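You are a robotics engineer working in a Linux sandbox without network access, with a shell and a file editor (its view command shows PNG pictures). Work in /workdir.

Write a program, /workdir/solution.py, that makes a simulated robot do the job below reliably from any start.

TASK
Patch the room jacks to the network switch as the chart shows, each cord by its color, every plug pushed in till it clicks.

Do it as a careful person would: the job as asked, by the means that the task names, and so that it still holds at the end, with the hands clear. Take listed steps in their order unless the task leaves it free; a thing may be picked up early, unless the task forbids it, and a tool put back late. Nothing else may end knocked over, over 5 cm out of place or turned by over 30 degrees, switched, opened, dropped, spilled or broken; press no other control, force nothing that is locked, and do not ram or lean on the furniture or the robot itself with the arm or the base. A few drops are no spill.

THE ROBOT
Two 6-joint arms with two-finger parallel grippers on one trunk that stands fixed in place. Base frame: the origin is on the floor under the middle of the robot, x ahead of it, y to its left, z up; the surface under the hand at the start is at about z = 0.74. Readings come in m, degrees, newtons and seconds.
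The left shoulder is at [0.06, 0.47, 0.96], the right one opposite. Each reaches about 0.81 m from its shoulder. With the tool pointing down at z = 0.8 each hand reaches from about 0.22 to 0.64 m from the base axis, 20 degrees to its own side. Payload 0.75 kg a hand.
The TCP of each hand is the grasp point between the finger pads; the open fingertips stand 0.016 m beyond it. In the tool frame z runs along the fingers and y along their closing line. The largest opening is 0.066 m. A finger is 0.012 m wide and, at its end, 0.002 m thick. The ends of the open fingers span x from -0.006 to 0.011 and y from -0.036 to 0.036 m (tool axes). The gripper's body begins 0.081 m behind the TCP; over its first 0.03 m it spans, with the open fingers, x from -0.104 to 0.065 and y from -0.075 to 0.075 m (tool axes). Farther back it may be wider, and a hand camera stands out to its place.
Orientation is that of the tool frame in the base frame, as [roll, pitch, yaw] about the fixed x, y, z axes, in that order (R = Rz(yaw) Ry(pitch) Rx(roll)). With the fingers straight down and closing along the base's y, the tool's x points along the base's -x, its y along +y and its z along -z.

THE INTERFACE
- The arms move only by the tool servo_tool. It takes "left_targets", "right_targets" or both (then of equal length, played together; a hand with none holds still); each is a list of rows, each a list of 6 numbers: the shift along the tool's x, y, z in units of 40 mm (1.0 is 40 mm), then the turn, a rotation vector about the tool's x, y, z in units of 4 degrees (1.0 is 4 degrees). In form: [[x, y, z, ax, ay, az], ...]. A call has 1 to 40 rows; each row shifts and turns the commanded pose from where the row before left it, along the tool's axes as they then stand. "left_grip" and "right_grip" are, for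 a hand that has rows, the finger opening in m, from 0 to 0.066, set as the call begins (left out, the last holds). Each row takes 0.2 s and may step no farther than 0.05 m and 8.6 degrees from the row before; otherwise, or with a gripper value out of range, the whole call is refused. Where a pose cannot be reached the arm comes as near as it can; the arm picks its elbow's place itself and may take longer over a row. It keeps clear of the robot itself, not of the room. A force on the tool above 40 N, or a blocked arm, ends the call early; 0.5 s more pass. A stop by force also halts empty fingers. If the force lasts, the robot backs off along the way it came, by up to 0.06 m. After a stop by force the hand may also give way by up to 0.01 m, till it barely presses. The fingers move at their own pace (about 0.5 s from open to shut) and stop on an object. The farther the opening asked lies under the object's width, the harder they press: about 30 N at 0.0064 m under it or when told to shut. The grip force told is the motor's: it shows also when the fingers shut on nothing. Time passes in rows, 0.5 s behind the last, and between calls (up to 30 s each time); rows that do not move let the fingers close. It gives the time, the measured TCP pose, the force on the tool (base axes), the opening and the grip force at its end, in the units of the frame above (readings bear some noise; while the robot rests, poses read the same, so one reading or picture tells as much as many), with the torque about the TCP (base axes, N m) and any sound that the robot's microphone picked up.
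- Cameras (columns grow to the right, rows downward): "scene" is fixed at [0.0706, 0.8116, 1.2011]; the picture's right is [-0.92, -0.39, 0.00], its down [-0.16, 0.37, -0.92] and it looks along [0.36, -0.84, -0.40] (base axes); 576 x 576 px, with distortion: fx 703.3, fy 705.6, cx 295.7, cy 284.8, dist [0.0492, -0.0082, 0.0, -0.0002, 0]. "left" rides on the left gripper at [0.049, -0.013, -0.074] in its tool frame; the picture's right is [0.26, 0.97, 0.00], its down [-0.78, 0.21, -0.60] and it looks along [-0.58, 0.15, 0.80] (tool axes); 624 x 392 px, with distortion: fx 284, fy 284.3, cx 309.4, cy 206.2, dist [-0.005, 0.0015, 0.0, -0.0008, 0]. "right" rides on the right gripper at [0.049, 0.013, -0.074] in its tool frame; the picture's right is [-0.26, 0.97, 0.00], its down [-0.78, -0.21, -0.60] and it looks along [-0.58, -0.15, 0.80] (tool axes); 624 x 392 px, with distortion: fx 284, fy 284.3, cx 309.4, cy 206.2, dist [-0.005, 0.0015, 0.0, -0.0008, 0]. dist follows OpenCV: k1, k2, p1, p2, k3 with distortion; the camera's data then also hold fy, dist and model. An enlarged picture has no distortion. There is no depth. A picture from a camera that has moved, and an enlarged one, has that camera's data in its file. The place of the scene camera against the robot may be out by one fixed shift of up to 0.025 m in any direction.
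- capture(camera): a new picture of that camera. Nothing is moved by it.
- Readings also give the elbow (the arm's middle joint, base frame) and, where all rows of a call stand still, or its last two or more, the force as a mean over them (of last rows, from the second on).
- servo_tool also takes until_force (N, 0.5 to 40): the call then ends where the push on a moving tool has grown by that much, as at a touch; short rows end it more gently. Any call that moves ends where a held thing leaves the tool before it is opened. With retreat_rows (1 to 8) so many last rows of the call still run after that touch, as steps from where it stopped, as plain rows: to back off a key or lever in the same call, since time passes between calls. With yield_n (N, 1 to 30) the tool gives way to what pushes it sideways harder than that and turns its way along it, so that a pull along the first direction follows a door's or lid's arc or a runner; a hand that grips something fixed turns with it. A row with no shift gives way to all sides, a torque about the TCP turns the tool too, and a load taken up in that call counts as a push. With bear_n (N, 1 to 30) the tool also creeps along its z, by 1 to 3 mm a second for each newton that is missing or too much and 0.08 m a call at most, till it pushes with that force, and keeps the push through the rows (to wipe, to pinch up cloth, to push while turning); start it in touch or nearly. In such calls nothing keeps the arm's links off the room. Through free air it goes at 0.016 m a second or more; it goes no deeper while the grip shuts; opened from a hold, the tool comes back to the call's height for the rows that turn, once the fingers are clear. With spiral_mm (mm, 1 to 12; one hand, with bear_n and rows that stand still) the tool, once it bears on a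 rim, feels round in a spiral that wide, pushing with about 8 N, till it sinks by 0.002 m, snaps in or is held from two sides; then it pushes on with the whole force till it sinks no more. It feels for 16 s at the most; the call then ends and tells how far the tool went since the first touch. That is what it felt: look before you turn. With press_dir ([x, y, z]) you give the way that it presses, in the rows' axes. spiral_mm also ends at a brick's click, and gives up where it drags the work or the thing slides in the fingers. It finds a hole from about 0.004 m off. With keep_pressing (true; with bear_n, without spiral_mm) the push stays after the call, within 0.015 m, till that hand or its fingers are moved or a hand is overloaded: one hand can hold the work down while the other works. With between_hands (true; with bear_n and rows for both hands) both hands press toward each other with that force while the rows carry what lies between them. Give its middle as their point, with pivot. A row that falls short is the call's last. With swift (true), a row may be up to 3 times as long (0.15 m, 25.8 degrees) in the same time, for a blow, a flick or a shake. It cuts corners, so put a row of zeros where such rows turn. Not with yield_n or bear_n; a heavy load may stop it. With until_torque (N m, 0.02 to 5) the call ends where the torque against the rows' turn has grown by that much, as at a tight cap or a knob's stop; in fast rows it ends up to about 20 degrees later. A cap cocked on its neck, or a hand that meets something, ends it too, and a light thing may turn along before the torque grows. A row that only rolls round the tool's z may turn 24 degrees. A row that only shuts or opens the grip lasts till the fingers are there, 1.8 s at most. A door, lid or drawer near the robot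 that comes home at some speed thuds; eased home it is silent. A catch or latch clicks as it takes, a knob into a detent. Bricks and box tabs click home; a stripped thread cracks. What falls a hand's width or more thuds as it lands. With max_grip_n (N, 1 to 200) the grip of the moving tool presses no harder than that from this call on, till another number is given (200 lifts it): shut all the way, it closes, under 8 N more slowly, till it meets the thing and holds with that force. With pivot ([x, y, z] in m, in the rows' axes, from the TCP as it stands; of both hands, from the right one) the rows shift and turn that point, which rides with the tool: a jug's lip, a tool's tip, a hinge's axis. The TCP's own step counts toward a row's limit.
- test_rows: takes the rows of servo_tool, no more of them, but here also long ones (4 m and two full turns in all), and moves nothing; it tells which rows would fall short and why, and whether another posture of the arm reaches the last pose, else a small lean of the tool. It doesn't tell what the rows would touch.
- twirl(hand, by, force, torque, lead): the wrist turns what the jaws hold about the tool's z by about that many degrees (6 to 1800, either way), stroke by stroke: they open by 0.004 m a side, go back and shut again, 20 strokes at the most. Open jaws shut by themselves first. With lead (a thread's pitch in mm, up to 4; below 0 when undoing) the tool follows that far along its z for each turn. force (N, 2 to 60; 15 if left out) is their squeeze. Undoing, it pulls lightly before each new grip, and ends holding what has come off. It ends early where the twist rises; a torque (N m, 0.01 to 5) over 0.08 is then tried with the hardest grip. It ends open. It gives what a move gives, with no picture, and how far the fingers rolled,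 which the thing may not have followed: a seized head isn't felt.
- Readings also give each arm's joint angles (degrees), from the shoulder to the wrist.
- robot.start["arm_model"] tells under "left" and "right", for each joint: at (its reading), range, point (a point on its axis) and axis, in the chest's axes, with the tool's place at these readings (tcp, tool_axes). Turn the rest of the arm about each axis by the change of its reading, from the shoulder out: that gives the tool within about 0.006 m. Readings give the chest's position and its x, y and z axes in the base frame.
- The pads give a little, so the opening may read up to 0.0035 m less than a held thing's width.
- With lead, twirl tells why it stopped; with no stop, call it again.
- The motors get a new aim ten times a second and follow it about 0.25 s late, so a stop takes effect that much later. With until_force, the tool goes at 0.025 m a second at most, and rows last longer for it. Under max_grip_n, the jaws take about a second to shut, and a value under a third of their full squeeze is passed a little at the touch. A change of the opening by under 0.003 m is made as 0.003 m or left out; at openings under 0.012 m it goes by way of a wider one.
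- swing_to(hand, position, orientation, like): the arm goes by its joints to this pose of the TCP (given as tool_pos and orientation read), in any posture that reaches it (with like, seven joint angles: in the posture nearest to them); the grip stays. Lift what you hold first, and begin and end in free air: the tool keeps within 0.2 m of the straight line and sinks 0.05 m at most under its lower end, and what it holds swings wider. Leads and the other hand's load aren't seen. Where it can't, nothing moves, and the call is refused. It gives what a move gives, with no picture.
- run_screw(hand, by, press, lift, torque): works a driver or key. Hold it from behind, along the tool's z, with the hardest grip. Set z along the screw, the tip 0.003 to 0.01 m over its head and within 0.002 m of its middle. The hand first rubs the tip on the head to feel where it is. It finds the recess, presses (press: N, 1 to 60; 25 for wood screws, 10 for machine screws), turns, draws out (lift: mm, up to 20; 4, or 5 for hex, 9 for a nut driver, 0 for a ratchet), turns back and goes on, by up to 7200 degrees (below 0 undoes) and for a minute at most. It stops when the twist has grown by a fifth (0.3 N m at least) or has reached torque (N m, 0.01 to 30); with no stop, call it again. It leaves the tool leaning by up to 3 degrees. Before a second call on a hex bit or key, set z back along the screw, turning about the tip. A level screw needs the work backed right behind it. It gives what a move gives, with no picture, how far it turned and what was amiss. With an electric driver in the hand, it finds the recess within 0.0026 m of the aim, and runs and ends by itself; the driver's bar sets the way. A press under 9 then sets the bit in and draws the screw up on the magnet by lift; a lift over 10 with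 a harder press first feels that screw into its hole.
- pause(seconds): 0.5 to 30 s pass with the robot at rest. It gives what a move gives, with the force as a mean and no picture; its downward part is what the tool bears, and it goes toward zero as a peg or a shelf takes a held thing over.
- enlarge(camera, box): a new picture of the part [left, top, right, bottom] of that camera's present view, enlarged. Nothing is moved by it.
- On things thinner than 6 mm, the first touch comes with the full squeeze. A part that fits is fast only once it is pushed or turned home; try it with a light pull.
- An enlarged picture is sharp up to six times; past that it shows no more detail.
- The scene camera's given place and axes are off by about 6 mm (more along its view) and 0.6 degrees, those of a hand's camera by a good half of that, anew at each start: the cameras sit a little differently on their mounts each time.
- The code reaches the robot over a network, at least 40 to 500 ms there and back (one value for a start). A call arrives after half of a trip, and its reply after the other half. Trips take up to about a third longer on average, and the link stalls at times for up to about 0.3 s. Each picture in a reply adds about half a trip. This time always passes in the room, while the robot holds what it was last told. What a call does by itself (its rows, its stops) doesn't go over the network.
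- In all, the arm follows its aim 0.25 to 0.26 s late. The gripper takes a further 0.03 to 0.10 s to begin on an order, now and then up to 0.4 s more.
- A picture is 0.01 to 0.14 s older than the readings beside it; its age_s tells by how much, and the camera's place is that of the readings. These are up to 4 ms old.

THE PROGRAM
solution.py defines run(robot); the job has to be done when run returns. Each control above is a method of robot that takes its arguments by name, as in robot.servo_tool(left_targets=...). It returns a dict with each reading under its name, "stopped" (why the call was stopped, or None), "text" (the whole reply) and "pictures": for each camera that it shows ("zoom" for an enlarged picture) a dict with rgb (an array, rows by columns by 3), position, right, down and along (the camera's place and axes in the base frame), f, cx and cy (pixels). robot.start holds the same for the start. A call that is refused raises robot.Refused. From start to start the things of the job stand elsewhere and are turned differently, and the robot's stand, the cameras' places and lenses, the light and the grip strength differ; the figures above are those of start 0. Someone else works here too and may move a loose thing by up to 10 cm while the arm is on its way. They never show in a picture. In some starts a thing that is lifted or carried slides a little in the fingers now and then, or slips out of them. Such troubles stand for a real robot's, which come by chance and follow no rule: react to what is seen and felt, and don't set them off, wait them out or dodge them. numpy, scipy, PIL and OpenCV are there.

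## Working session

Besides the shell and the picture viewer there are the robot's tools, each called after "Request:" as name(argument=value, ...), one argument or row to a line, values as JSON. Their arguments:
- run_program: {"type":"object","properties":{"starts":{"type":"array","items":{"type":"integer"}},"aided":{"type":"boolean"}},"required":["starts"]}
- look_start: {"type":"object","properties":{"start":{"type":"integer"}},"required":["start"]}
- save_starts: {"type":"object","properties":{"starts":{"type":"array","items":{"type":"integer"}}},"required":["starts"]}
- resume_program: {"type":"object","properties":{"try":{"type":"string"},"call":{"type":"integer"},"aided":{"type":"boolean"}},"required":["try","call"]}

Start 0 reads:
t: 0.0
left_tool_pos: [0.3665, 0.3031, 1.08]
left_orientation: [179.7, -0.5, 179.9]
left_contact_force: [0.6, 0.0, 0.4]
left_torque: [-0.02, 0.02, 0.01]
left_grip_width: 0.0659
left_grasp_force: 0.0
left_joint angles: [28.5, -1.5, 0.0, 88.0, 0.0, 94.1, 28.4]
left_elbow: [0.1049, 0.4451, 1.2609]
right_tool_pos: [0.3444, -0.0816, 0.997]
right_orientation: [-179.3, -0.4, 180.0]
right_contact_force: [0.9, -1.1, 0.0]
right_torque: [0.06, -0.01, -0.03]
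right_grip_width: 0.0659
right_grasp_force: 0.1
right_joint angles: [53.8, 25.8, 0.0, 65.7, -0.1, 89.3, 53.7]
right_elbow: [0.1689, -0.3211, 1.2041]
chest position: [0.0002, -0.0002, 0.96]
chest axes: [[1.0, 0.0, 0.0], [0.0, 1.0, 0.0], [0.0, 0.0, 1.0]]
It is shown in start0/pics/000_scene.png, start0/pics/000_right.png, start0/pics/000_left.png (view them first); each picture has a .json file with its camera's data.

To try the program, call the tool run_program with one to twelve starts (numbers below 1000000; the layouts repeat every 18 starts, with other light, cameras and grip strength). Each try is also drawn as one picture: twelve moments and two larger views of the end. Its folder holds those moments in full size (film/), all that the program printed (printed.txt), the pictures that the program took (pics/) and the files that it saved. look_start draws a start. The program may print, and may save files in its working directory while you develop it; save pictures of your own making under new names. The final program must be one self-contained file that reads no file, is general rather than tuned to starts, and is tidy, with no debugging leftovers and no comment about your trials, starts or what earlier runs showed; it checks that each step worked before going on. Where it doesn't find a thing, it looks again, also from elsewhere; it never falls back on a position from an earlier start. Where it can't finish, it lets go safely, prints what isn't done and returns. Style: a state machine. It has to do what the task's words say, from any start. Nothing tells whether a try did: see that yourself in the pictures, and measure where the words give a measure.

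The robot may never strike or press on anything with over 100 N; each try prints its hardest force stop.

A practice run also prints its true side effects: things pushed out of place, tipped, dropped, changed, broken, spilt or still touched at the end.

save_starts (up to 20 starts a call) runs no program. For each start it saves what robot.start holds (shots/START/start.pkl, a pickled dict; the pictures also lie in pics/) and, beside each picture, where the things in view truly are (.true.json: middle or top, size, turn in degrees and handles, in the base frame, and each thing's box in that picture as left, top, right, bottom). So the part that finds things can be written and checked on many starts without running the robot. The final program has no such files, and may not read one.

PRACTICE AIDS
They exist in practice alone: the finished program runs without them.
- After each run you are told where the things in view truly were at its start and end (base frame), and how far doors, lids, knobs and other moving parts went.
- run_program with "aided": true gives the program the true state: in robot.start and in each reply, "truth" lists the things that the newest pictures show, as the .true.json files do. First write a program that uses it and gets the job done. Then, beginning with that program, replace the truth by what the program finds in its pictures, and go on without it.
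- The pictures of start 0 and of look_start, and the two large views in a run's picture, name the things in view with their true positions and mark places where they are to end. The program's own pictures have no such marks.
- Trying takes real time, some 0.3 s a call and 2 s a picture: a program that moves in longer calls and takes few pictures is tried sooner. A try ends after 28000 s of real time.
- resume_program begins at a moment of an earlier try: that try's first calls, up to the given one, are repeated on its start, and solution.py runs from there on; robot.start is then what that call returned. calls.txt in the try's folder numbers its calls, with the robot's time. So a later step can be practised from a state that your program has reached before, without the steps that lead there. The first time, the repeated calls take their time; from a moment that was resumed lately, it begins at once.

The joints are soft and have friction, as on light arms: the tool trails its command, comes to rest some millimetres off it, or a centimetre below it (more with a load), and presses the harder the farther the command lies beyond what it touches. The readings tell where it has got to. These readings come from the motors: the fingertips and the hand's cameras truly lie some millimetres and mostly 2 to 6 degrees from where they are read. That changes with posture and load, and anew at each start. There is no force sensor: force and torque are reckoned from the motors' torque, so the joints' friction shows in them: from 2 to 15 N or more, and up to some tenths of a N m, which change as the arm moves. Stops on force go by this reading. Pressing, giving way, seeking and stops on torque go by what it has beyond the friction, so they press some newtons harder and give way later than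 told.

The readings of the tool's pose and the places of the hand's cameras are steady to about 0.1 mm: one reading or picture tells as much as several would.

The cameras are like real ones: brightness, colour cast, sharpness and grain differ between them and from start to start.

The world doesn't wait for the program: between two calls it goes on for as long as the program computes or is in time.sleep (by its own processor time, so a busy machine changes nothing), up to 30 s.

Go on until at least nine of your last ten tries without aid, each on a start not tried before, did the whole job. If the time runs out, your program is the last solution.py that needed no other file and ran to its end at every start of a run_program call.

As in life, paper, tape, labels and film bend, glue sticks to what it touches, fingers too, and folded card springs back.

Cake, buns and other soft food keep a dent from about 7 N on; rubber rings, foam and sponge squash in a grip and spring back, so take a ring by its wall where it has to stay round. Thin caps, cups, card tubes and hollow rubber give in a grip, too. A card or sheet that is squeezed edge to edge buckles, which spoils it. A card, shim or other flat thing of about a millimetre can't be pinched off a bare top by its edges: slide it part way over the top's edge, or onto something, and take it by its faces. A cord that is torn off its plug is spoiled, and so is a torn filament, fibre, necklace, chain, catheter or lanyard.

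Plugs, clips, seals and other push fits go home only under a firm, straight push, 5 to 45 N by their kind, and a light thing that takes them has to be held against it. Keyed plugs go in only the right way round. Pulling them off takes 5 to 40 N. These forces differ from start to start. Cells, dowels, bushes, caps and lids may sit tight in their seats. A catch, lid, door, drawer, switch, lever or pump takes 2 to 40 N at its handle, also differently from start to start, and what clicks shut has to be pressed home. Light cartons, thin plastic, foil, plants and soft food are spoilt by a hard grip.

```bash
cd /workdir; ls -laR . | head -50; cat start0/pics/*.json; nproc; python3 -c "import cv2, scipy, numpy; print(cv2.__version__, scipy.__version__, numpy.__version__)"
```

```text
.:
total 16
drwxr-xr-x  4 agent agent 4096 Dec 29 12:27 .
drwxr-xr-x 22 root  root  4096 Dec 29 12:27 ..
drwxr-xr-x  2 agent agent 4096 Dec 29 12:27 pics
drwxr-xr-x  3 agent agent 4096 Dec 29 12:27 start0

./pics:
total 8
drwxr-xr-x 2 agent agent 4096 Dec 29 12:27 .
drwxr-xr-x 4 agent agent 4096 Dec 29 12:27 ..

./start0:
total 12
drwxr-xr-x 3 agent agent 4096 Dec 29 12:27 .
drwxr-xr-x 4 agent agent 4096 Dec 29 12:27 ..
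drwxr-xr-x 2 agent agent 4096 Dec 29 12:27 pics

./start0/pics:
total 1216
drwxr-xr-x 2 agent agent   4096 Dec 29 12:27 .
drwxr-xr-x 3 agent agent   4096 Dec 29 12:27 ..
-rw-r--r-- 1 agent agent    269 Jan  1  1970 000_left.json
-rw-r--r-- 1 agent agent 362626 Jan  1  1970 000_left.png
-rw-r--r-- 1 agent agent    275 Jan  1  1970 000_right.json
-rw-r--r-- 1 agent agent 354451 Jan  1  1970 000_right.png
-rw-r--r-- 1 agent agent    275 Jan  1  1970 000_scene.json
-rw-r--r-- 1 agent agent 502727 Jan  1  1970 000_scene.png
{"position": [0.3178, 0.2897, 1.1553], "right": [-0.2551, 0.9669, 0.006], "down": [0.781, 0.2024, 0.5908], "along": [0.57, 0.1555, -0.8068], "f": 284.0, "cx": 309.4, "cy": 206.2, "fy": 284.3, "dist": [-0.005, 0.0015, 0.0, -0.0008, 0], "model": "radial", "age_s": 0.047}{"position": [0.2963, -0.0697, 1.0704], "right": [0.2547, 0.9669, -0.0138], "down": [0.7802, -0.1971, 0.5937], "along": [0.5713, -0.1621, -0.8046], "f": 284.0, "cx": 309.4, "cy": 206.2, "fy": 284.3, "dist": [-0.005, 0.0015, 0.0, -0.0008, 0], "model": "radial", "age_s": 0.04}{"position": [0.0706, 0.8116, 1.2011], "right": [-0.9201, -0.3916, 0.0], "down": [-0.1577, 0.3704, -0.9154], "along": [0.3585, -0.8423, -0.4026], "f": 703.3, "cx": 295.7, "cy": 284.8, "fy": 705.6, "dist": [0.0492, -0.0082, 0.0, -0.0002, 0], "model": "radial", "age_s": 0.059}2
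4.12.0 1.16.1 2.3.5
```

View /workdir/start0/pics/000_scene.png

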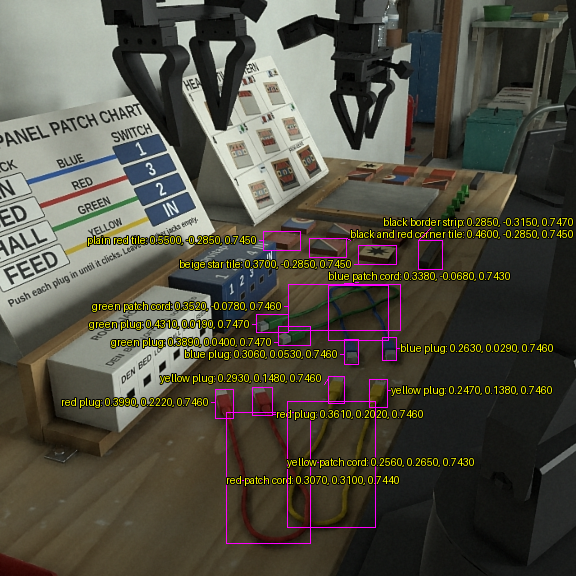

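View /workdir/start0/pics/000_right.png

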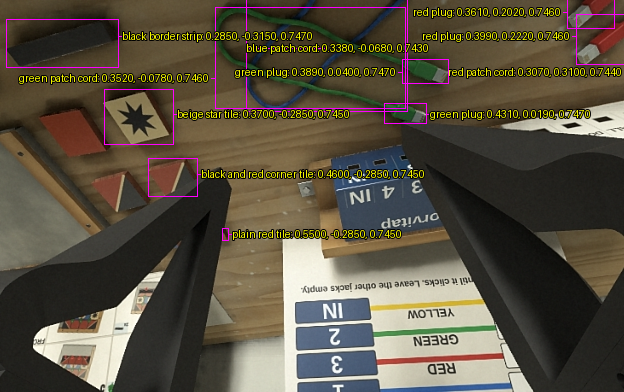

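View /workdir/start0/pics/000_left.png

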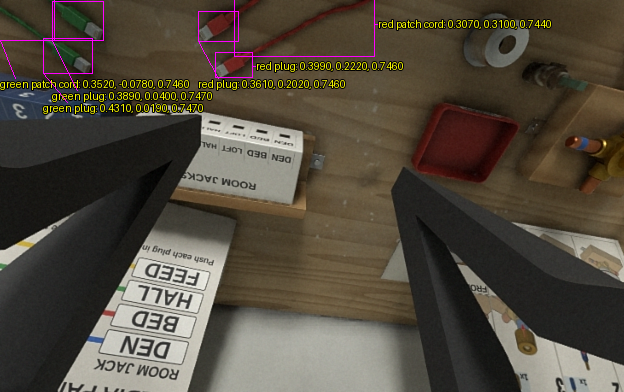

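Request:
save_starts(
  starts=[0,1,2,3,4,5,6,7,8,9,10,11,12,13,14,15,16,17],
)

```text
shots/0: start.pkl, pics/000_scene.true.json, pics/000_right.true.json, pics/000_left.true.json
shots/1: start.pkl, pics/000_scene.true.json, pics/000_right.true.json, pics/000_left.true.json
shots/2: start.pkl, pics/000_scene.true.json, pics/000_right.true.json, pics/000_left.true.json
shots/3: start.pkl, pics/000_scene.true.json, pics/000_right.true.json, pics/000_left.true.json
shots/4: start.pkl, pics/000_scene.true.json, pics/000_right.true.json, pics/000_left.true.json
shots/5: start.pkl, pics/000_scene.true.json, pics/000_right.true.json, pics/000_left.true.json
shots/6: start.pkl, pics/000_scene.true.json, pics/000_right.true.json, pics/000_left.true.json
shots/7: start.pkl, pics/000_scene.true.json, pics/000_right.true.json, pics/000_left.true.json
shots/8: start.pkl, pics/000_scene.true.json, pics/000_right.true.json, pics/000_left.true.json
shots/9: start.pkl, pics/000_scene.true.json, pics/000_right.true.json, pics/000_left.true.json
shots/10: start.pkl, pics/000_scene.true.json, pics/000_right.true.json, pics/000_left.true.json
shots/11: start.pkl, pics/000_scene.true.json, pics/000_right.true.json, pics/000_left.true.json
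shots/12: start.pkl, pics/000_scene.true.json, pics/000_right.true.json, pics/000_left.true.json
shots/13: start.pkl, pics/000_scene.true.json, pics/000_right.true.json, pics/000_left.true.json
shots/14: start.pkl, pics/000_scene.true.json, pics/000_right.true.json, pics/000_left.true.json
shots/15: start.pkl, pics/000_scene.true.json, pics/000_right.true.json, pics/000_left.true.json
shots/16: start.pkl, pics/000_scene.true.json, pics/000_right.true.json, pics/000_left.true.json
shots/17: start.pkl, pics/000_scene.true.json, pics/000_right.true.json, pics/000_left.true.json
```

Request:
look_start(
  start=1,
)

```text
t: 0.0
left_tool_pos: [0.3237, 0.2659, 1.1167]
left_orientation: [179.7, -0.4, -180.0]
left_contact_force: [-0.3, 0.6, 0.2]
left_torque: [-0.03, 0.0, 0.01]
left_grip_width: 0.066
left_grasp_force: 0.1
left_joint angles: [37.7, -3.7, 0.0, 83.5, 0.1, 100.8, 37.7]
left_elbow: [0.0919, 0.445, 1.2629]
right_tool_pos: [0.3506, -0.0465, 0.9971]
right_orientation: [-179.4, -0.4, -179.9]
right_contact_force: [0.6, 0.8, 0.4]
right_torque: [-0.07, 0.01, -0.03]
right_grip_width: 0.066
right_grasp_force: 0.0
right_joint angles: [55.5, 34.0, 0.0, 52.0, 0.0, 94.8, 55.4]
right_elbow: [0.183, -0.2908, 1.176]
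chest position: [-0.0001, 0.0001, 0.96]
chest axes: [[1.0, 0.0, 0.0], [0.0, 1.0, 0.0], [0.0, 0.0, 1.0]]
pictures: runs/002_start1/pics/000_scene.png, runs/002_start1/pics/000_right.png, runs/002_start1/pics/000_left.png
```

```bash
cd /workdir; ls shots/0 shots/0/pics; cat shots/0/pics/000_scene.true.json; python3 -c "
import pickle
d=pickle.load(open('shots/0/start.pkl','rb'))
for k,v in d.items():
    if k=='pictures':
        for kk,vv in v.items(): print(kk,{a:(b if a!='rgb' else b.shape) for a,b in vv.items()})
    else: print(k,v)
"
```

```text
shots/0:
pics
start.pkl

shots/0/pics:
000_left.json
000_left.png
000_left.true.json
000_right.json
000_right.png
000_right.true.json
000_scene.json
000_scene.png
000_scene.true.json
{"time_s": 0.0, "things": [{"name": "blue patch cord", "centre": [0.338, -0.068, 0.743], "corners": [[0.316, 0.033, 0.746], [0.271, 0.008, 0.746], [0.358, -0.147, 0.742], [0.395, -0.128, 0.742]], "top_z": 0.746, "box": [328, 285, 388, 340]}, {"name": "blue plug", "centre": [0.263, 0.029, 0.746], "size": [0.014, 0.013, 0.049], "yaw": 21.0, "tilt": 90, "foot_top_z": [0.74, 0.753], "box": [382, 337, 396, 360]}, {"name": "blue plug", "centre": [0.306, 0.053, 0.746], "size": [0.014, 0.013, 0.049], "yaw": 24.0, "tilt": 90, "foot_top_z": [0.74, 0.753], "box": [344, 339, 358, 364]}, {"name": "red patch cord", "centre": [0.307, 0.31, 0.744], "corners": [[0.281, 0.386, 0.743], [0.246, 0.366, 0.746], [0.347, 0.219, 0.746], [0.386, 0.24, 0.746]], "top_z": 0.747, "box": [226, 412, 310, 543]}, {"name": "red plug", "centre": [0.361, 0.202, 0.746], "size": [0.014, 0.013, 0.049], "yaw": -141.0, "tilt": 90, "foot_top_z": [0.74, 0.753], "box": [252, 387, 272, 415]}, {"name": "red plug", "centre": [0.399, 0.222, 0.746], "size": [0.014, 0.013, 0.049], "yaw": -143.0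, "tilt": 90, "foot_top_z": [0.74, 0.753], "box": [215, 389, 233, 418]}, {"name": "green patch cord", "centre": [0.352, -0.078, 0.746], "corners": [[0.378, 0.021, 0.748], [0.298, -0.15, 0.744], [0.329, -0.16, 0.745], [0.42, -0.001, 0.746]], "top_z": 0.748, "box": [288, 284, 400, 330]}, {"name": "green plug", "centre": [0.389, 0.04, 0.747], "size": [0.014, 0.013, 0.049], "yaw": -29.0, "tilt": 88, "foot_top_z": [0.74, 0.754], "box": [278, 326, 310, 345]}, {"name": "green plug", "centre": [0.431, 0.019, 0.747], "size": [0.014, 0.013, 0.049], "yaw": -29.0, "tilt": 90, "foot_top_z": [0.74, 0.753], "box": [256, 314, 288, 332]}, {"name": "yellow patch cord", "centre": [0.256, 0.265, 0.743], "corners": [[0.266, 0.346, 0.742], [0.228, 0.346, 0.742], [0.245, 0.161, 0.746], [0.29, 0.171, 0.746]], "top_z": 0.746, "box": [287, 401, 375, 527]}, {"name": "yellow plug", "centre": [0.247, 0.138, 0.746], "size": [0.014, 0.013, 0.049], "yaw": -176.0, "tilt": 90, "foot_top_z": [0.74, 0.753], "box": [369, 379, 387, 407]}, {"name": "yellow plug", "centre": [0.293, 0.148, 0.746], "size": [0.014, 0.013, 0.049], "yaw": -170.0, "tilt": 90, "foot_top_z": [0.74, 0.753], "box": [328, 376, 344, 403]}, {"name": "beige star tile", "centre": [0.37, -0.285, 0.745], "size": [0.052, 0.052, 0.011], "yaw": -89.0, "tilt": 0, "foot_top_z": [0.74, 0.751], "box": [358, 245, 396, 264]}, {"name": "black and red corner tile", "centre": [0.46, -0.285, 0.745], "size": [0.052, 0.052, 0.011], "yaw": -88.0, "tilt": 0, "foot_top_z": [0.74, 0.751], "box": [309, 238, 346, 257]}, {"name": "black border strip", "centre": [0.285, -0.315, 0.747], "size": [0.108, 0.018, 0.014], "yaw": -90.0, "tilt": 0, "foot_top_z": [0.74, 0.754], "box": [418, 240, 442, 269]}, {"name": "plain red tile", "centre": [0.55, -0.285, 0.745], "size":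 [0.052, 0.052, 0.011], "yaw": -2.0, "tilt": 0, "foot_top_z": [0.74, 0.751], "box": [263, 231, 300, 250]}]}stopped None
text t: 0.0
left_tool_pos: [0.3665, 0.3031, 1.08]
left_orientation: [179.7, -0.5, 179.9]
left_contact_force: [0.6, 0.0, 0.4]
left_torque: [-0.02, 0.02, 0.01]
left_grip_width: 0.0659
left_grasp_force: 0.0
left_joint angles: [28.5, -1.5, 0.0, 88.0, 0.0, 94.1, 28.4]
left_elbow: [0.1049, 0.4451, 1.2609]
right_tool_pos: [0.3444, -0.0816, 0.997]
right_orientation: [-179.3, -0.4, 180.0]
right_contact_force: [0.9, -1.1, 0.0]
right_torque: [0.06, -0.01, -0.03]
right_grip_width: 0.0659
right_grasp_force: 0.1
right_joint angles: [53.8, 25.8, 0.0, 65.7, -0.1, 89.3, 53.7]
right_elbow: [0.1689, -0.3211, 1.2041]
chest position: [0.0002, -0.0002, 0.96]
chest axes: [[1.0, 0.0, 0.0], [0.0, 1.0, 0.0], [0.0, 0.0, 1.0]]
t 0.0
left_tool_pos [0.3665, 0.3031, 1.08]
left_orientation [179.7, -0.5, 179.9]
left_contact_force [0.6, 0.0, 0.4]
left_torque [-0.02, 0.02, 0.01]
left_grip_width 0.0659
left_grasp_force 0.0
left_joint angles [28.5, -1.5, 0.0, 88.0, 0.0, 94.1, 28.4]
left_elbow [0.1049, 0.4451, 1.2609]
right_tool_pos [0.3444, -0.0816, 0.997]
right_orientation [-179.3, -0.4, 180.0]
right_contact_force [0.9, -1.1, 0.0]
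right_torque [0.06, -0.01, -0.03]
right_grip_width 0.0659
right_grasp_force 0.1
right_joint angles [53.8, 25.8, 0.0, 65.7, -0.1, 89.3, 53.7]
right_elbow [0.1689, -0.3211, 1.2041]
chest position [0.0002, -0.0002, 0.96]
chest axes [[1.0, 0.0, 0.0], [0.0, 1.0, 0.0], [0.0, 0.0, 1.0]]
scene {'position': array([0.0706, 0.8116, 1.2011]), 'right': array([-0.9201, -0.3916,  0.    ]), 'down': array([-0.1577,  0.3704, -0.9154]), 'along': array([ 0.3585, -0.8423, -0.4026]), 'f': 703.3, 'cx': 295.7, 'cy': 284.8, 'fy': 705.6, 'dist': array([ 0.0492, -0.0082,  0.    , -0.0002,  0.    ]), 'model': 'radial', 'age_s': 0.059, 'rgb': (576, 576, 3)}
right {'position': array([ 0.2963, -0.0697,  1.0704]), 'right': array([ 0.2547,  0.9669, -0.0138]), 'down': array([ 0.7802, -0.1971,  0.5937]), 'along': array([ 0.5713, -0.1621, -0.8046]), 'f': 284.0, 'cx': 309.4, 'cy': 206.2, 'fy': 284.3, 'dist': array([-0.005 ,  0.0015,  0.    , -0.0008,  0.    ]), 'model': 'radial', 'age_s': 0.04, 'rgb': (392, 624, 3)}
left {'position': array([0.3178, 0.2897, 1.1553]), 'right': array([-0.2551,  0.9669,  0.006 ]), 'down': array([0.781 , 0.2024, 0.5908]), 'along': array([ 0.57  ,  0.1555, -0.8068]), 'f': 284.0, 'cx': 309.4, 'cy': 206.2, 'fy': 284.3, 'dist': array([-0.005 ,  0.0015,  0.    , -0.0008,  0.    ]), 'model': 'radial', 'age_s': 0.047, 'rgb': (392, 624, 3)}
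arm_model {'left': {'at': [28.55, -1.54, 0.0, 88.05, 0.01, 94.07, 28.43], 'range': [[-175.0, 175.0], [-104.0, 70.0], [0.0, 0.0], [2.0, 178.0], [-175.0, 175.0], [-105.0, 126.0], [-175.0, 175.0]], 'point': [[0.06, 0.47, -0.048], [0.06, 0.47, 0.0], [0.06, 0.47, 0.0], [0.1052, 0.4454, 0.3015], [0.2806, 0.35, 0.3137], [0.3682, 0.3023, 0.3198], [0.3673, 0.3028, 0.215]], 'axis': [[0.0, 0.0, -1.0], [0.4779, 0.8784, 0.0], [0.0, 0.0, 0.0], [0.4779, 0.8784, 0.0], [-0.8768, 0.477, -0.061], [0.4779, 0.8784, -0.0001], [0.0089, -0.0047, 1.0]], 'slides': [False, False, False, False, False, False, False], 'tcp': [0.3665, 0.3032, 0.12], 'tool_axes': [[-1.0, 0.0013, 0.0081], [0.0013, 1.0, 0.0047], [-0.0081, 0.0047, -1.0]]}, 'right': {'at': [53.81, 25.78, 0.0, 65.66, -0.07, 89.34, 53.72], 'range': [[-175.0, 175.0], [-104.0, 70.0], [0.0, 0.0], [2.0, 178.0], [-175.0, 175.0], [-105.0, 126.0], [-175.0, 175.0]], 'point': [[0.06, -0.47, -0.0481], [0.06, -0.47, 0.0], [0.06, -0.47, 0.0], [0.1687, -0.3214, 0.2442], [0.2868, -0.1601, 0.2392], [0.3458, -0.0794, 0.2367], [0.345, -0.0806, 0.1319]], 'axis': [[0.0, 0.0, 1.0], [-0.8071, 0.5905, 0.0], [0.0, 0.0, 0.0], [-0.8071, 0.5905, 0.0], [0.5903, 0.8068, -0.0252], [-0.8071, 0.5904, -0.0012], [-0.0072, -0.0118, -0.9999]], 'slides': [False, False, False, False, False, False, False], 'tcp': [0.3444, -0.0817, 0.0369], 'tool_axes': [[-1.0, -0.0007, 0.0064], [-0.0008, 0.9999, -0.0118], [-0.0064, -0.0118, -0.9999]]}}
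```

```bash
cd /workdir; mkdir -p tmp; python3 -c "
import cv2, numpy as np
for b in range(3):
    ims=[cv2.imread(f'shots/{i}/pics/000_scene.png') for i in range(b*6,b*6+6)]
    ims=[cv2.resize(i,(576,576)) for i in ims]
    cv2.imwrite(f'tmp/scenes{b}.png',np.vstack([np.hstack(ims[:3]),np.hstack(ims[3:])]))
"
```

```text
(no output)
```

View /workdir/tmp/scenes0.png

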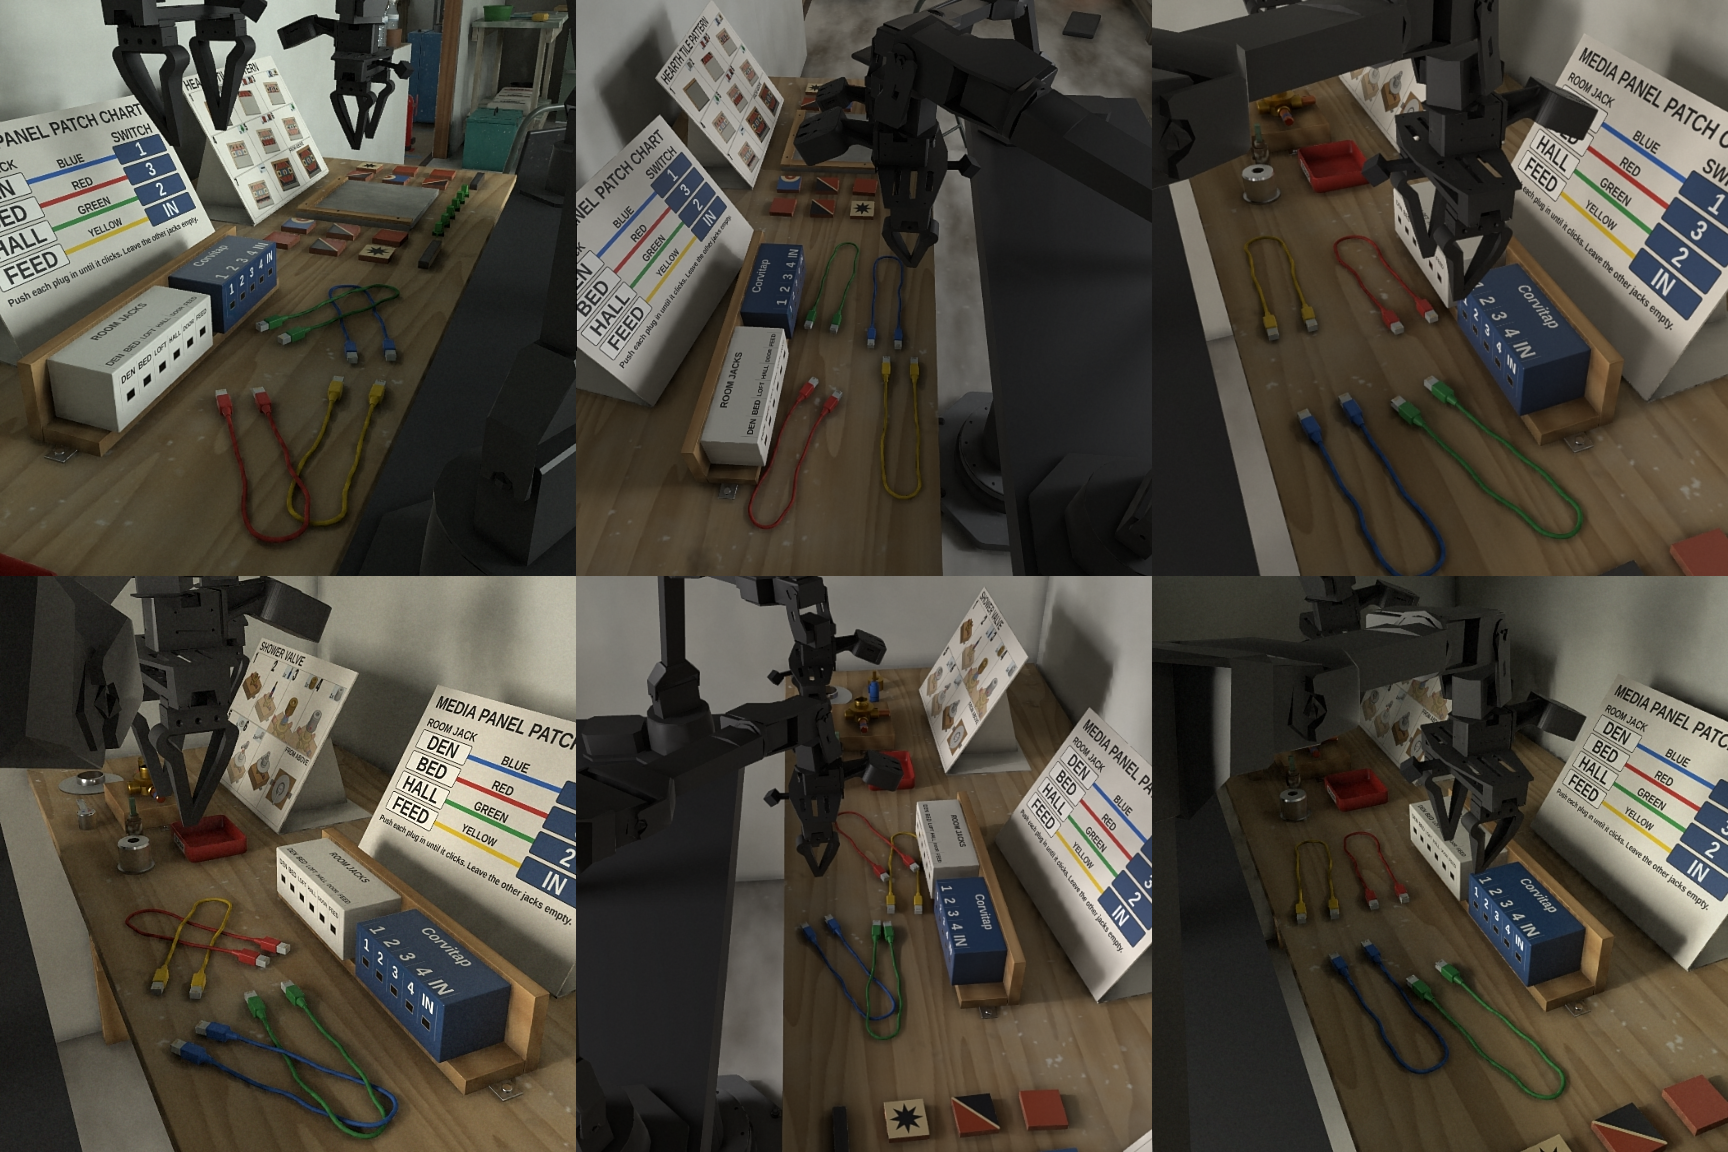

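View /workdir/tmp/scenes1.png

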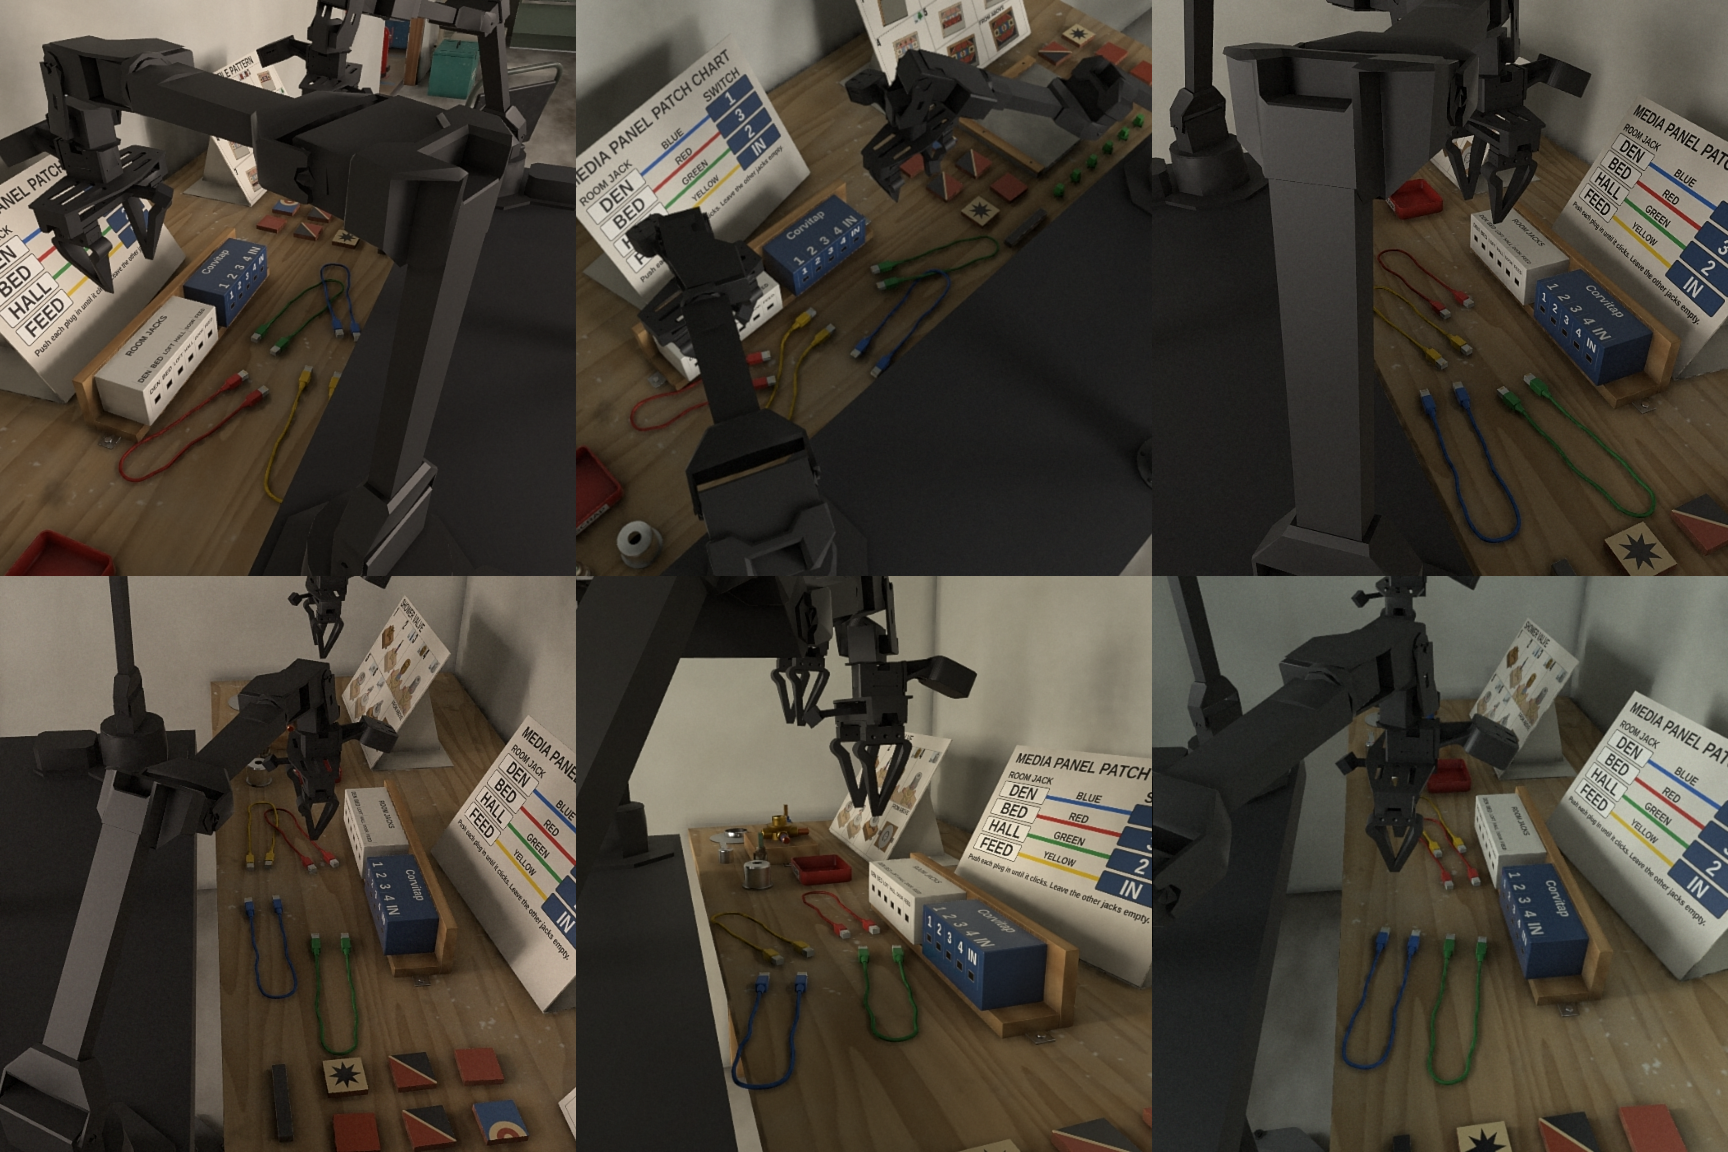

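View /workdir/tmp/scenes2.png

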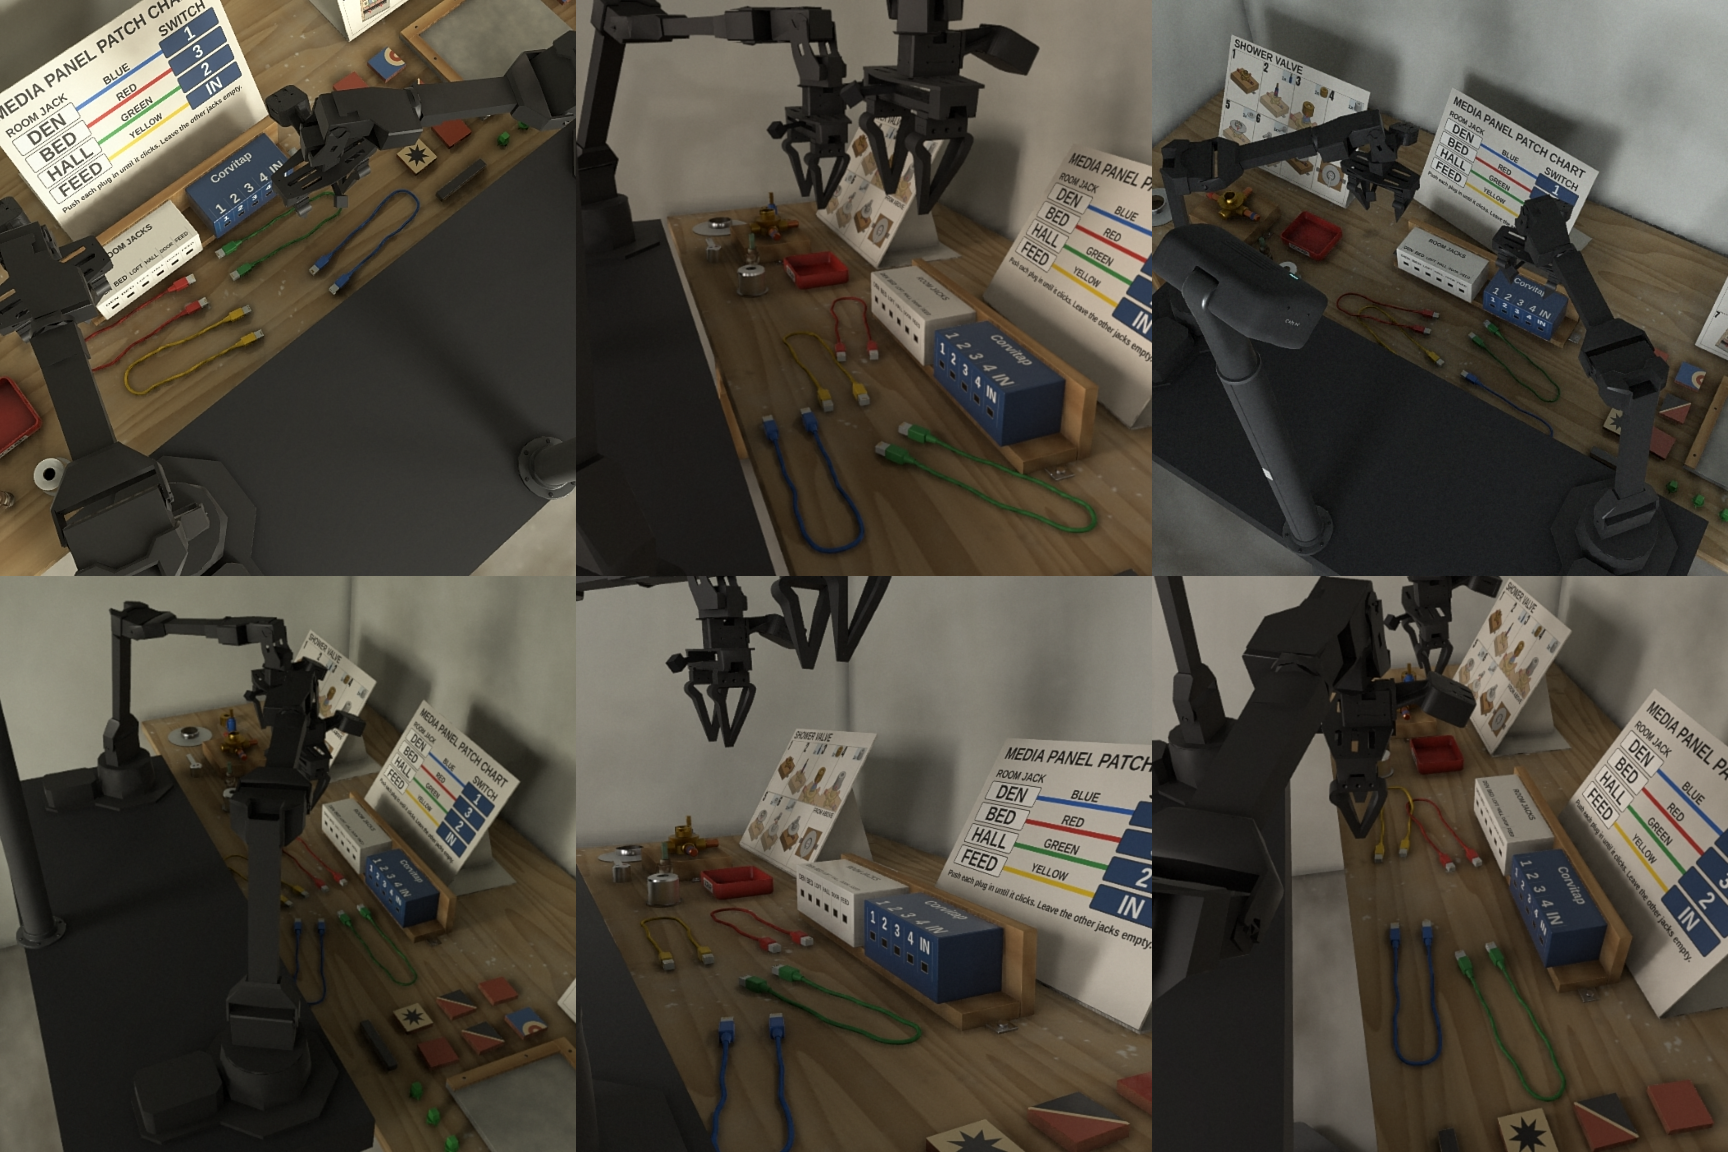

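```bash
cd /workdir; python3 -c "
import json,pickle,numpy as np
for i in range(18):
    th={}
    for c in ['scene','left','right']:
        for t in json.load(open(f'shots/{i}/pics/000_{c}.true.json'))['things']:
            th[(t['name'],tuple(t.get('centre',t.get('top',[]))))]=t
    d=pickle.load(open(f'shots/{i}/start.pkl','rb'))
    print(i,d['left_tool_pos'],d['right_tool_pos'],d['chest position'],[round(x,3) for x in d['arm_model']['left']['point'][1]], d['pictures']['left']['f'],d['pictures']['left']['cx'],d['pictures']['left']['cy'],d['pictures']['left']['rgb'].shape)
    print('   ',' | '.join(f\"{k[0][:1]} {k[1][0]:.3f},{k[1][1]:.3f},{k[1][2]:.3f} {t['yaw']:.0f}/{t['tilt']}\" for k,t in sorted(th.items()) if 'plug' in k[0]))
    if i<2: print(set(k[0] for k in th))
"
```

```text
0 [0.3665, 0.3031, 1.08] [0.3444, -0.0816, 0.997] [0.0002, -0.0002, 0.96] [0.06, 0.47, 0.0] 284.0 309.4 206.2 (392, 624, 3)
    b 0.263,0.029,0.746 21/90 | b 0.306,0.053,0.746 24/90 | g 0.389,0.040,0.747 -29/88 | g 0.431,0.019,0.747 -29/90 | r 0.361,0.202,0.746 -141/90 | r 0.399,0.222,0.746 -143/90 | y 0.247,0.138,0.746 -176/90 | y 0.293,0.148,0.746 -170/90
{'black border strip', 'yellow plug', 'red patch cord', 'yellow patch cord', 'red plug', 'beige star tile', 'green plug', 'black and red corner tile', 'plain red tile', 'blue plug', 'blue patch cord', 'green patch cord'}
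1 [0.3237, 0.2659, 1.1167] [0.3506, -0.0465, 0.9971] [-0.0001, 0.0001, 0.96] [0.06, 0.47, 0.0] 284.0 309.4 206.2 (392, 624, 3)
    b 0.329,0.118,0.746 0/90 | b 0.377,0.118,0.746 0/90 | g 0.443,0.089,0.746 -7/90 | g 0.491,0.083,0.746 -7/90 | r 0.434,0.260,0.746 152/90 | r 0.476,0.238,0.746 152/90 | y 0.299,0.188,0.746 -178/90 | y 0.347,0.190,0.746 -178/90
{'black border strip', 'yellow plug', 'red patch cord', 'yellow patch cord', 'red plug', 'beige star tile', 'green plug', 'black and red corner tile', 'plain red tile', 'blue plug', 'blue patch cord', 'green patch cord'}
2 [0.3157, 0.1613, 1.0728] [0.3715, -0.1925, 0.9983] [0.0, 0.0, 0.9599] [0.06, 0.47, 0.0] 284.0 309.4 206.2 (392, 624, 3)
    b 0.259,-0.093,0.746 8/90 | b 0.307,-0.087,0.746 8/90 | g 0.363,-0.113,0.746 19/90 | g 0.408,-0.097,0.746 19/90 | r 0.397,0.045,0.746 -174/90 | r 0.444,0.050,0.746 -174/90 | y 0.254,0.093,0.746 178/90 | y 0.302,0.091,0.746 178/90
3 [0.4588, 0.3803, 1.0341] [0.2869, -0.044, 1.0677] [-0.0001, -0.0, 0.96] [0.06, 0.47, 0.0] 284.0 309.4 206.2 (392, 624, 3)
    b 0.306,0.057,0.746 34/90 | b 0.340,0.077,0.747 40/87 | g 0.394,0.102,0.746 -2/90 | g 0.442,0.103,0.746 2/90 | r 0.423,0.198,0.747 -139/86 | r 0.459,0.214,0.746 -144/90 | y 0.311,0.199,0.747 153/88 | y 0.349,0.172,0.746 153/90
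4 [0.33, 0.129, 1.0546] [0.3262, -0.1373, 0.9979] [0.0, 0.0, 0.9596] [0.06, 0.47, 0.0] 284.0 309.4 206.2 (392, 624, 3)
    b 0.303,-0.028,0.746 23/90 | b 0.344,-0.013,0.746 23/90 | g 0.414,-0.035,0.747 -8/89 | g 0.435,-0.039,0.746 2/90 | r 0.436,0.122,0.746 -156/90 | r 0.493,0.144,0.748 -155/88 | y 0.446,0.037,0.746 174/90 | y 0.494,0.031,0.746 173/90
5 [0.334, 0.1192, 1.0524] [0.375, -0.1847, 0.9984] [0.0001, -0.0001, 0.9598] [0.06, 0.47, 0.0] 284.0 309.4 206.2 (392, 624, 3)
    b 0.266,-0.023,0.746 7/90 | b 0.313,-0.017,0.746 7/90 | g 0.348,-0.110,0.746 15/90 | g 0.394,-0.098,0.746 15/90 | r 0.352,0.106,0.746 176/90 | r 0.400,0.102,0.746 176/90 | y 0.247,0.117,0.746 168/90 | y 0.294,0.107,0.746 168/90
6 [0.3828, 0.3454, 1.0542] [0.2873, -0.0394, 1.0645] [0.0002, -0.0, 0.96] [0.06, 0.47, 0.0] 284.0 309.4 206.2 (392, 624, 3)
    b 0.212,0.004,0.746 25/90 | b 0.244,0.007,0.747 31/87 | g 0.317,0.087,0.746 -13/90 | g 0.362,0.069,0.746 -7/90 | r 0.308,0.212,0.746 157/90 | r 0.352,0.193,0.746 157/90 | y 0.204,0.141,0.746 -175/90 | y 0.251,0.146,0.746 -175/90
7 [0.2846, 0.3638, 1.0452] [0.2902, 0.0061, 1.05] [-0.0001, 0.0, 0.9601] [0.06, 0.47, 0.0] 284.0 309.4 206.2 (392, 624, 3)
    b 0.222,0.129,0.746 8/90 | b 0.270,0.129,0.746 8/90 | g 0.325,0.002,0.747 -29/86 | g 0.359,-0.016,0.746 -24/90 | r 0.338,0.293,0.746 150/90 | r 0.380,0.269,0.746 150/90 | y 0.332,0.161,0.746 -179/90 | y 0.380,0.162,0.746 -179/90
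8 [0.3356, 0.1136, 0.9988] [0.3174, -0.1563, 1.0445] [0.0002, -0.0, 0.96] [0.06, 0.47, 0.0] 284.0 309.4 206.2 (392, 624, 3)
    b 0.247,-0.151,0.746 -6/90 | b 0.295,-0.157,0.746 -6/90 | g 0.353,-0.191,0.746 10/90 | g 0.400,-0.182,0.746 10/90 | r 0.344,0.038,0.746 -168/90 | r 0.391,0.049,0.746 -168/90 | y 0.290,-0.067,0.746 -165/90 | y 0.337,-0.055,0.746 -165/90
9 [0.4233, 0.394, 1.0895] [0.3512, -0.0412, 0.9967] [0.0002, 0.0002, 0.96] [0.06, 0.47, 0.0] 284.0 309.4 206.2 (392, 624, 3)
    b 0.265,0.079,0.746 3/90 | b 0.312,0.081,0.746 2/90 | g 0.365,-0.026,0.746 -4/90 | g 0.413,-0.030,0.746 -4/90 | r 0.379,0.199,0.746 -161/90 | r 0.421,0.212,0.746 -158/90 | y 0.273,0.217,0.746 178/90 | y 0.310,0.221,0.746 169/90
10 [0.3382, 0.246, 1.0679] [0.3532, -0.0192, 0.9954] [-0.0001, 0.0, 0.9601] [0.06, 0.47, 0.0] 284.0 309.4 206.2 (392, 624, 3)
    b 0.251,0.093,0.746 -16/90 | b 0.297,0.080,0.746 -16/90 | g 0.397,0.138,0.746 -14/90 | g 0.444,0.126,0.746 -14/90 | r 0.393,0.242,0.746 -175/90 | r 0.441,0.246,0.746 -175/90 | y 0.276,0.176,0.746 -162/90 | y 0.321,0.191,0.746 -162/90
11 [0.377, 0.3178, 1.0925] [0.3528, -0.0254, 0.9962] [0.0001, -0.0001, 0.9599] [0.06, 0.47, 0.0] 284.0 309.4 206.2 (392, 624, 3)
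    b 0.324,0.089,0.746 -16/90 | b 0.370,0.076,0.746 -16/90 | g 0.422,0.062,0.746 -15/90 | g 0.469,0.050,0.746 -15/90 | r 0.441,0.228,0.746 -174/90 | r 0.488,0.233,0.746 -174/90 | y 0.431,0.326,0.746 -168/90 | y 0.478,0.336,0.746 -168/90
12 [0.3445, 0.4023, 1.048] [0.2886, 0.0234, 0.9953] [-0.0001, 0.0, 0.9601] [0.06, 0.47, 0.0] 284.0 309.4 206.2 (392, 624, 3)
    b 0.223,0.025,0.746 6/90 | b 0.271,0.030,0.746 6/90 | g 0.346,0.142,0.746 -6/90 | g 0.393,0.137,0.746 -6/90 | r 0.346,0.249,0.746 170/90 | r 0.393,0.240,0.746 170/90 | y 0.243,0.210,0.746 167/90 | y 0.290,0.200,0.746 167/90
13 [0.3475, 0.0663, 0.9972] [0.3623, -0.2091, 1.0594] [-0.0002, 0.0001, 0.96] [0.06, 0.47, 0.0] 284.0 309.4 206.2 (392, 624, 3)
    b 0.239,-0.076,0.746 -1/90 | b 0.287,-0.077,0.746 -1/90 | g 0.359,-0.177,0.746 33/90 | g 0.399,-0.151,0.746 33/90 | r 0.381,0.084,0.746 165/90 | r 0.427,0.072,0.746 165/90 | y 0.319,-0.034,0.746 176/90 | y 0.367,-0.037,0.746 176/90
14 [0.3126, 0.1677, 1.0974] [0.324, -0.1428, 1.0536] [0.0002, 0.0001, 0.9601] [0.06, 0.47, 0.0] 284.0 309.4 206.2 (392, 624, 3)
    b 0.252,-0.071,0.746 -4/90 | g 0.341,-0.035,0.746 -16/90 | g 0.387,-0.048,0.746 -16/90 | r 0.300,0.091,0.747 -164/87 | r 0.346,0.097,0.746 -164/90 | y 0.255,0.024,0.746 167/90
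15 [0.3176, 0.1576, 1.078] [0.2659, -0.1159, 1.088] [0.0, -0.0001, 0.96] [0.06, 0.47, 0.0] 284.0 309.4 206.2 (392, 624, 3)
    b 0.277,-0.076,0.746 -23/90 | b 0.321,-0.095,0.746 -23/90 | g 0.378,-0.089,0.746 3/90 | g 0.426,-0.087,0.746 3/90 | r 0.379,0.039,0.746 -173/90 | r 0.427,0.045,0.746 -173/90 | y 0.282,0.019,0.746 -159/90 | y 0.327,0.036,0.746 -159/90
16 [0.3404, 0.0957, 1.0251] [0.3437, -0.2389, 1.1002] [-0.0002, 0.0001, 0.9599] [0.06, 0.47, 0.0] 284.0 309.4 206.2 (392, 624, 3)
    b 0.266,-0.163,0.746 -17/90 | b 0.312,-0.177,0.746 -17/90 | g 0.328,-0.057,0.746 20/90 | g 0.373,-0.041,0.746 20/90 | r 0.387,0.074,0.746 -172/90 | r 0.434,0.081,0.746 -172/90 | y 0.254,0.075,0.746 178/90 | y 0.302,0.073,0.746 178/90
17 [0.4272, 0.3694, 1.039] [0.2896, 0.0044, 1.0356] [0.0, 0.0001, 0.9602] [0.06, 0.47, 0.0] 284.0 309.4 206.2 (392, 624, 3)
    b 0.322,0.089,0.746 -7/90 | b 0.370,0.083,0.746 -7/90 | g 0.411,0.014,0.746 8/90 | g 0.459,0.021,0.746 8/90 | r 0.434,0.248,0.746 -167/90 | r 0.482,0.253,0.746 -168/90 | y 0.324,0.296,0.746 167/90 | y 0.370,0.303,0.746 162/90
```

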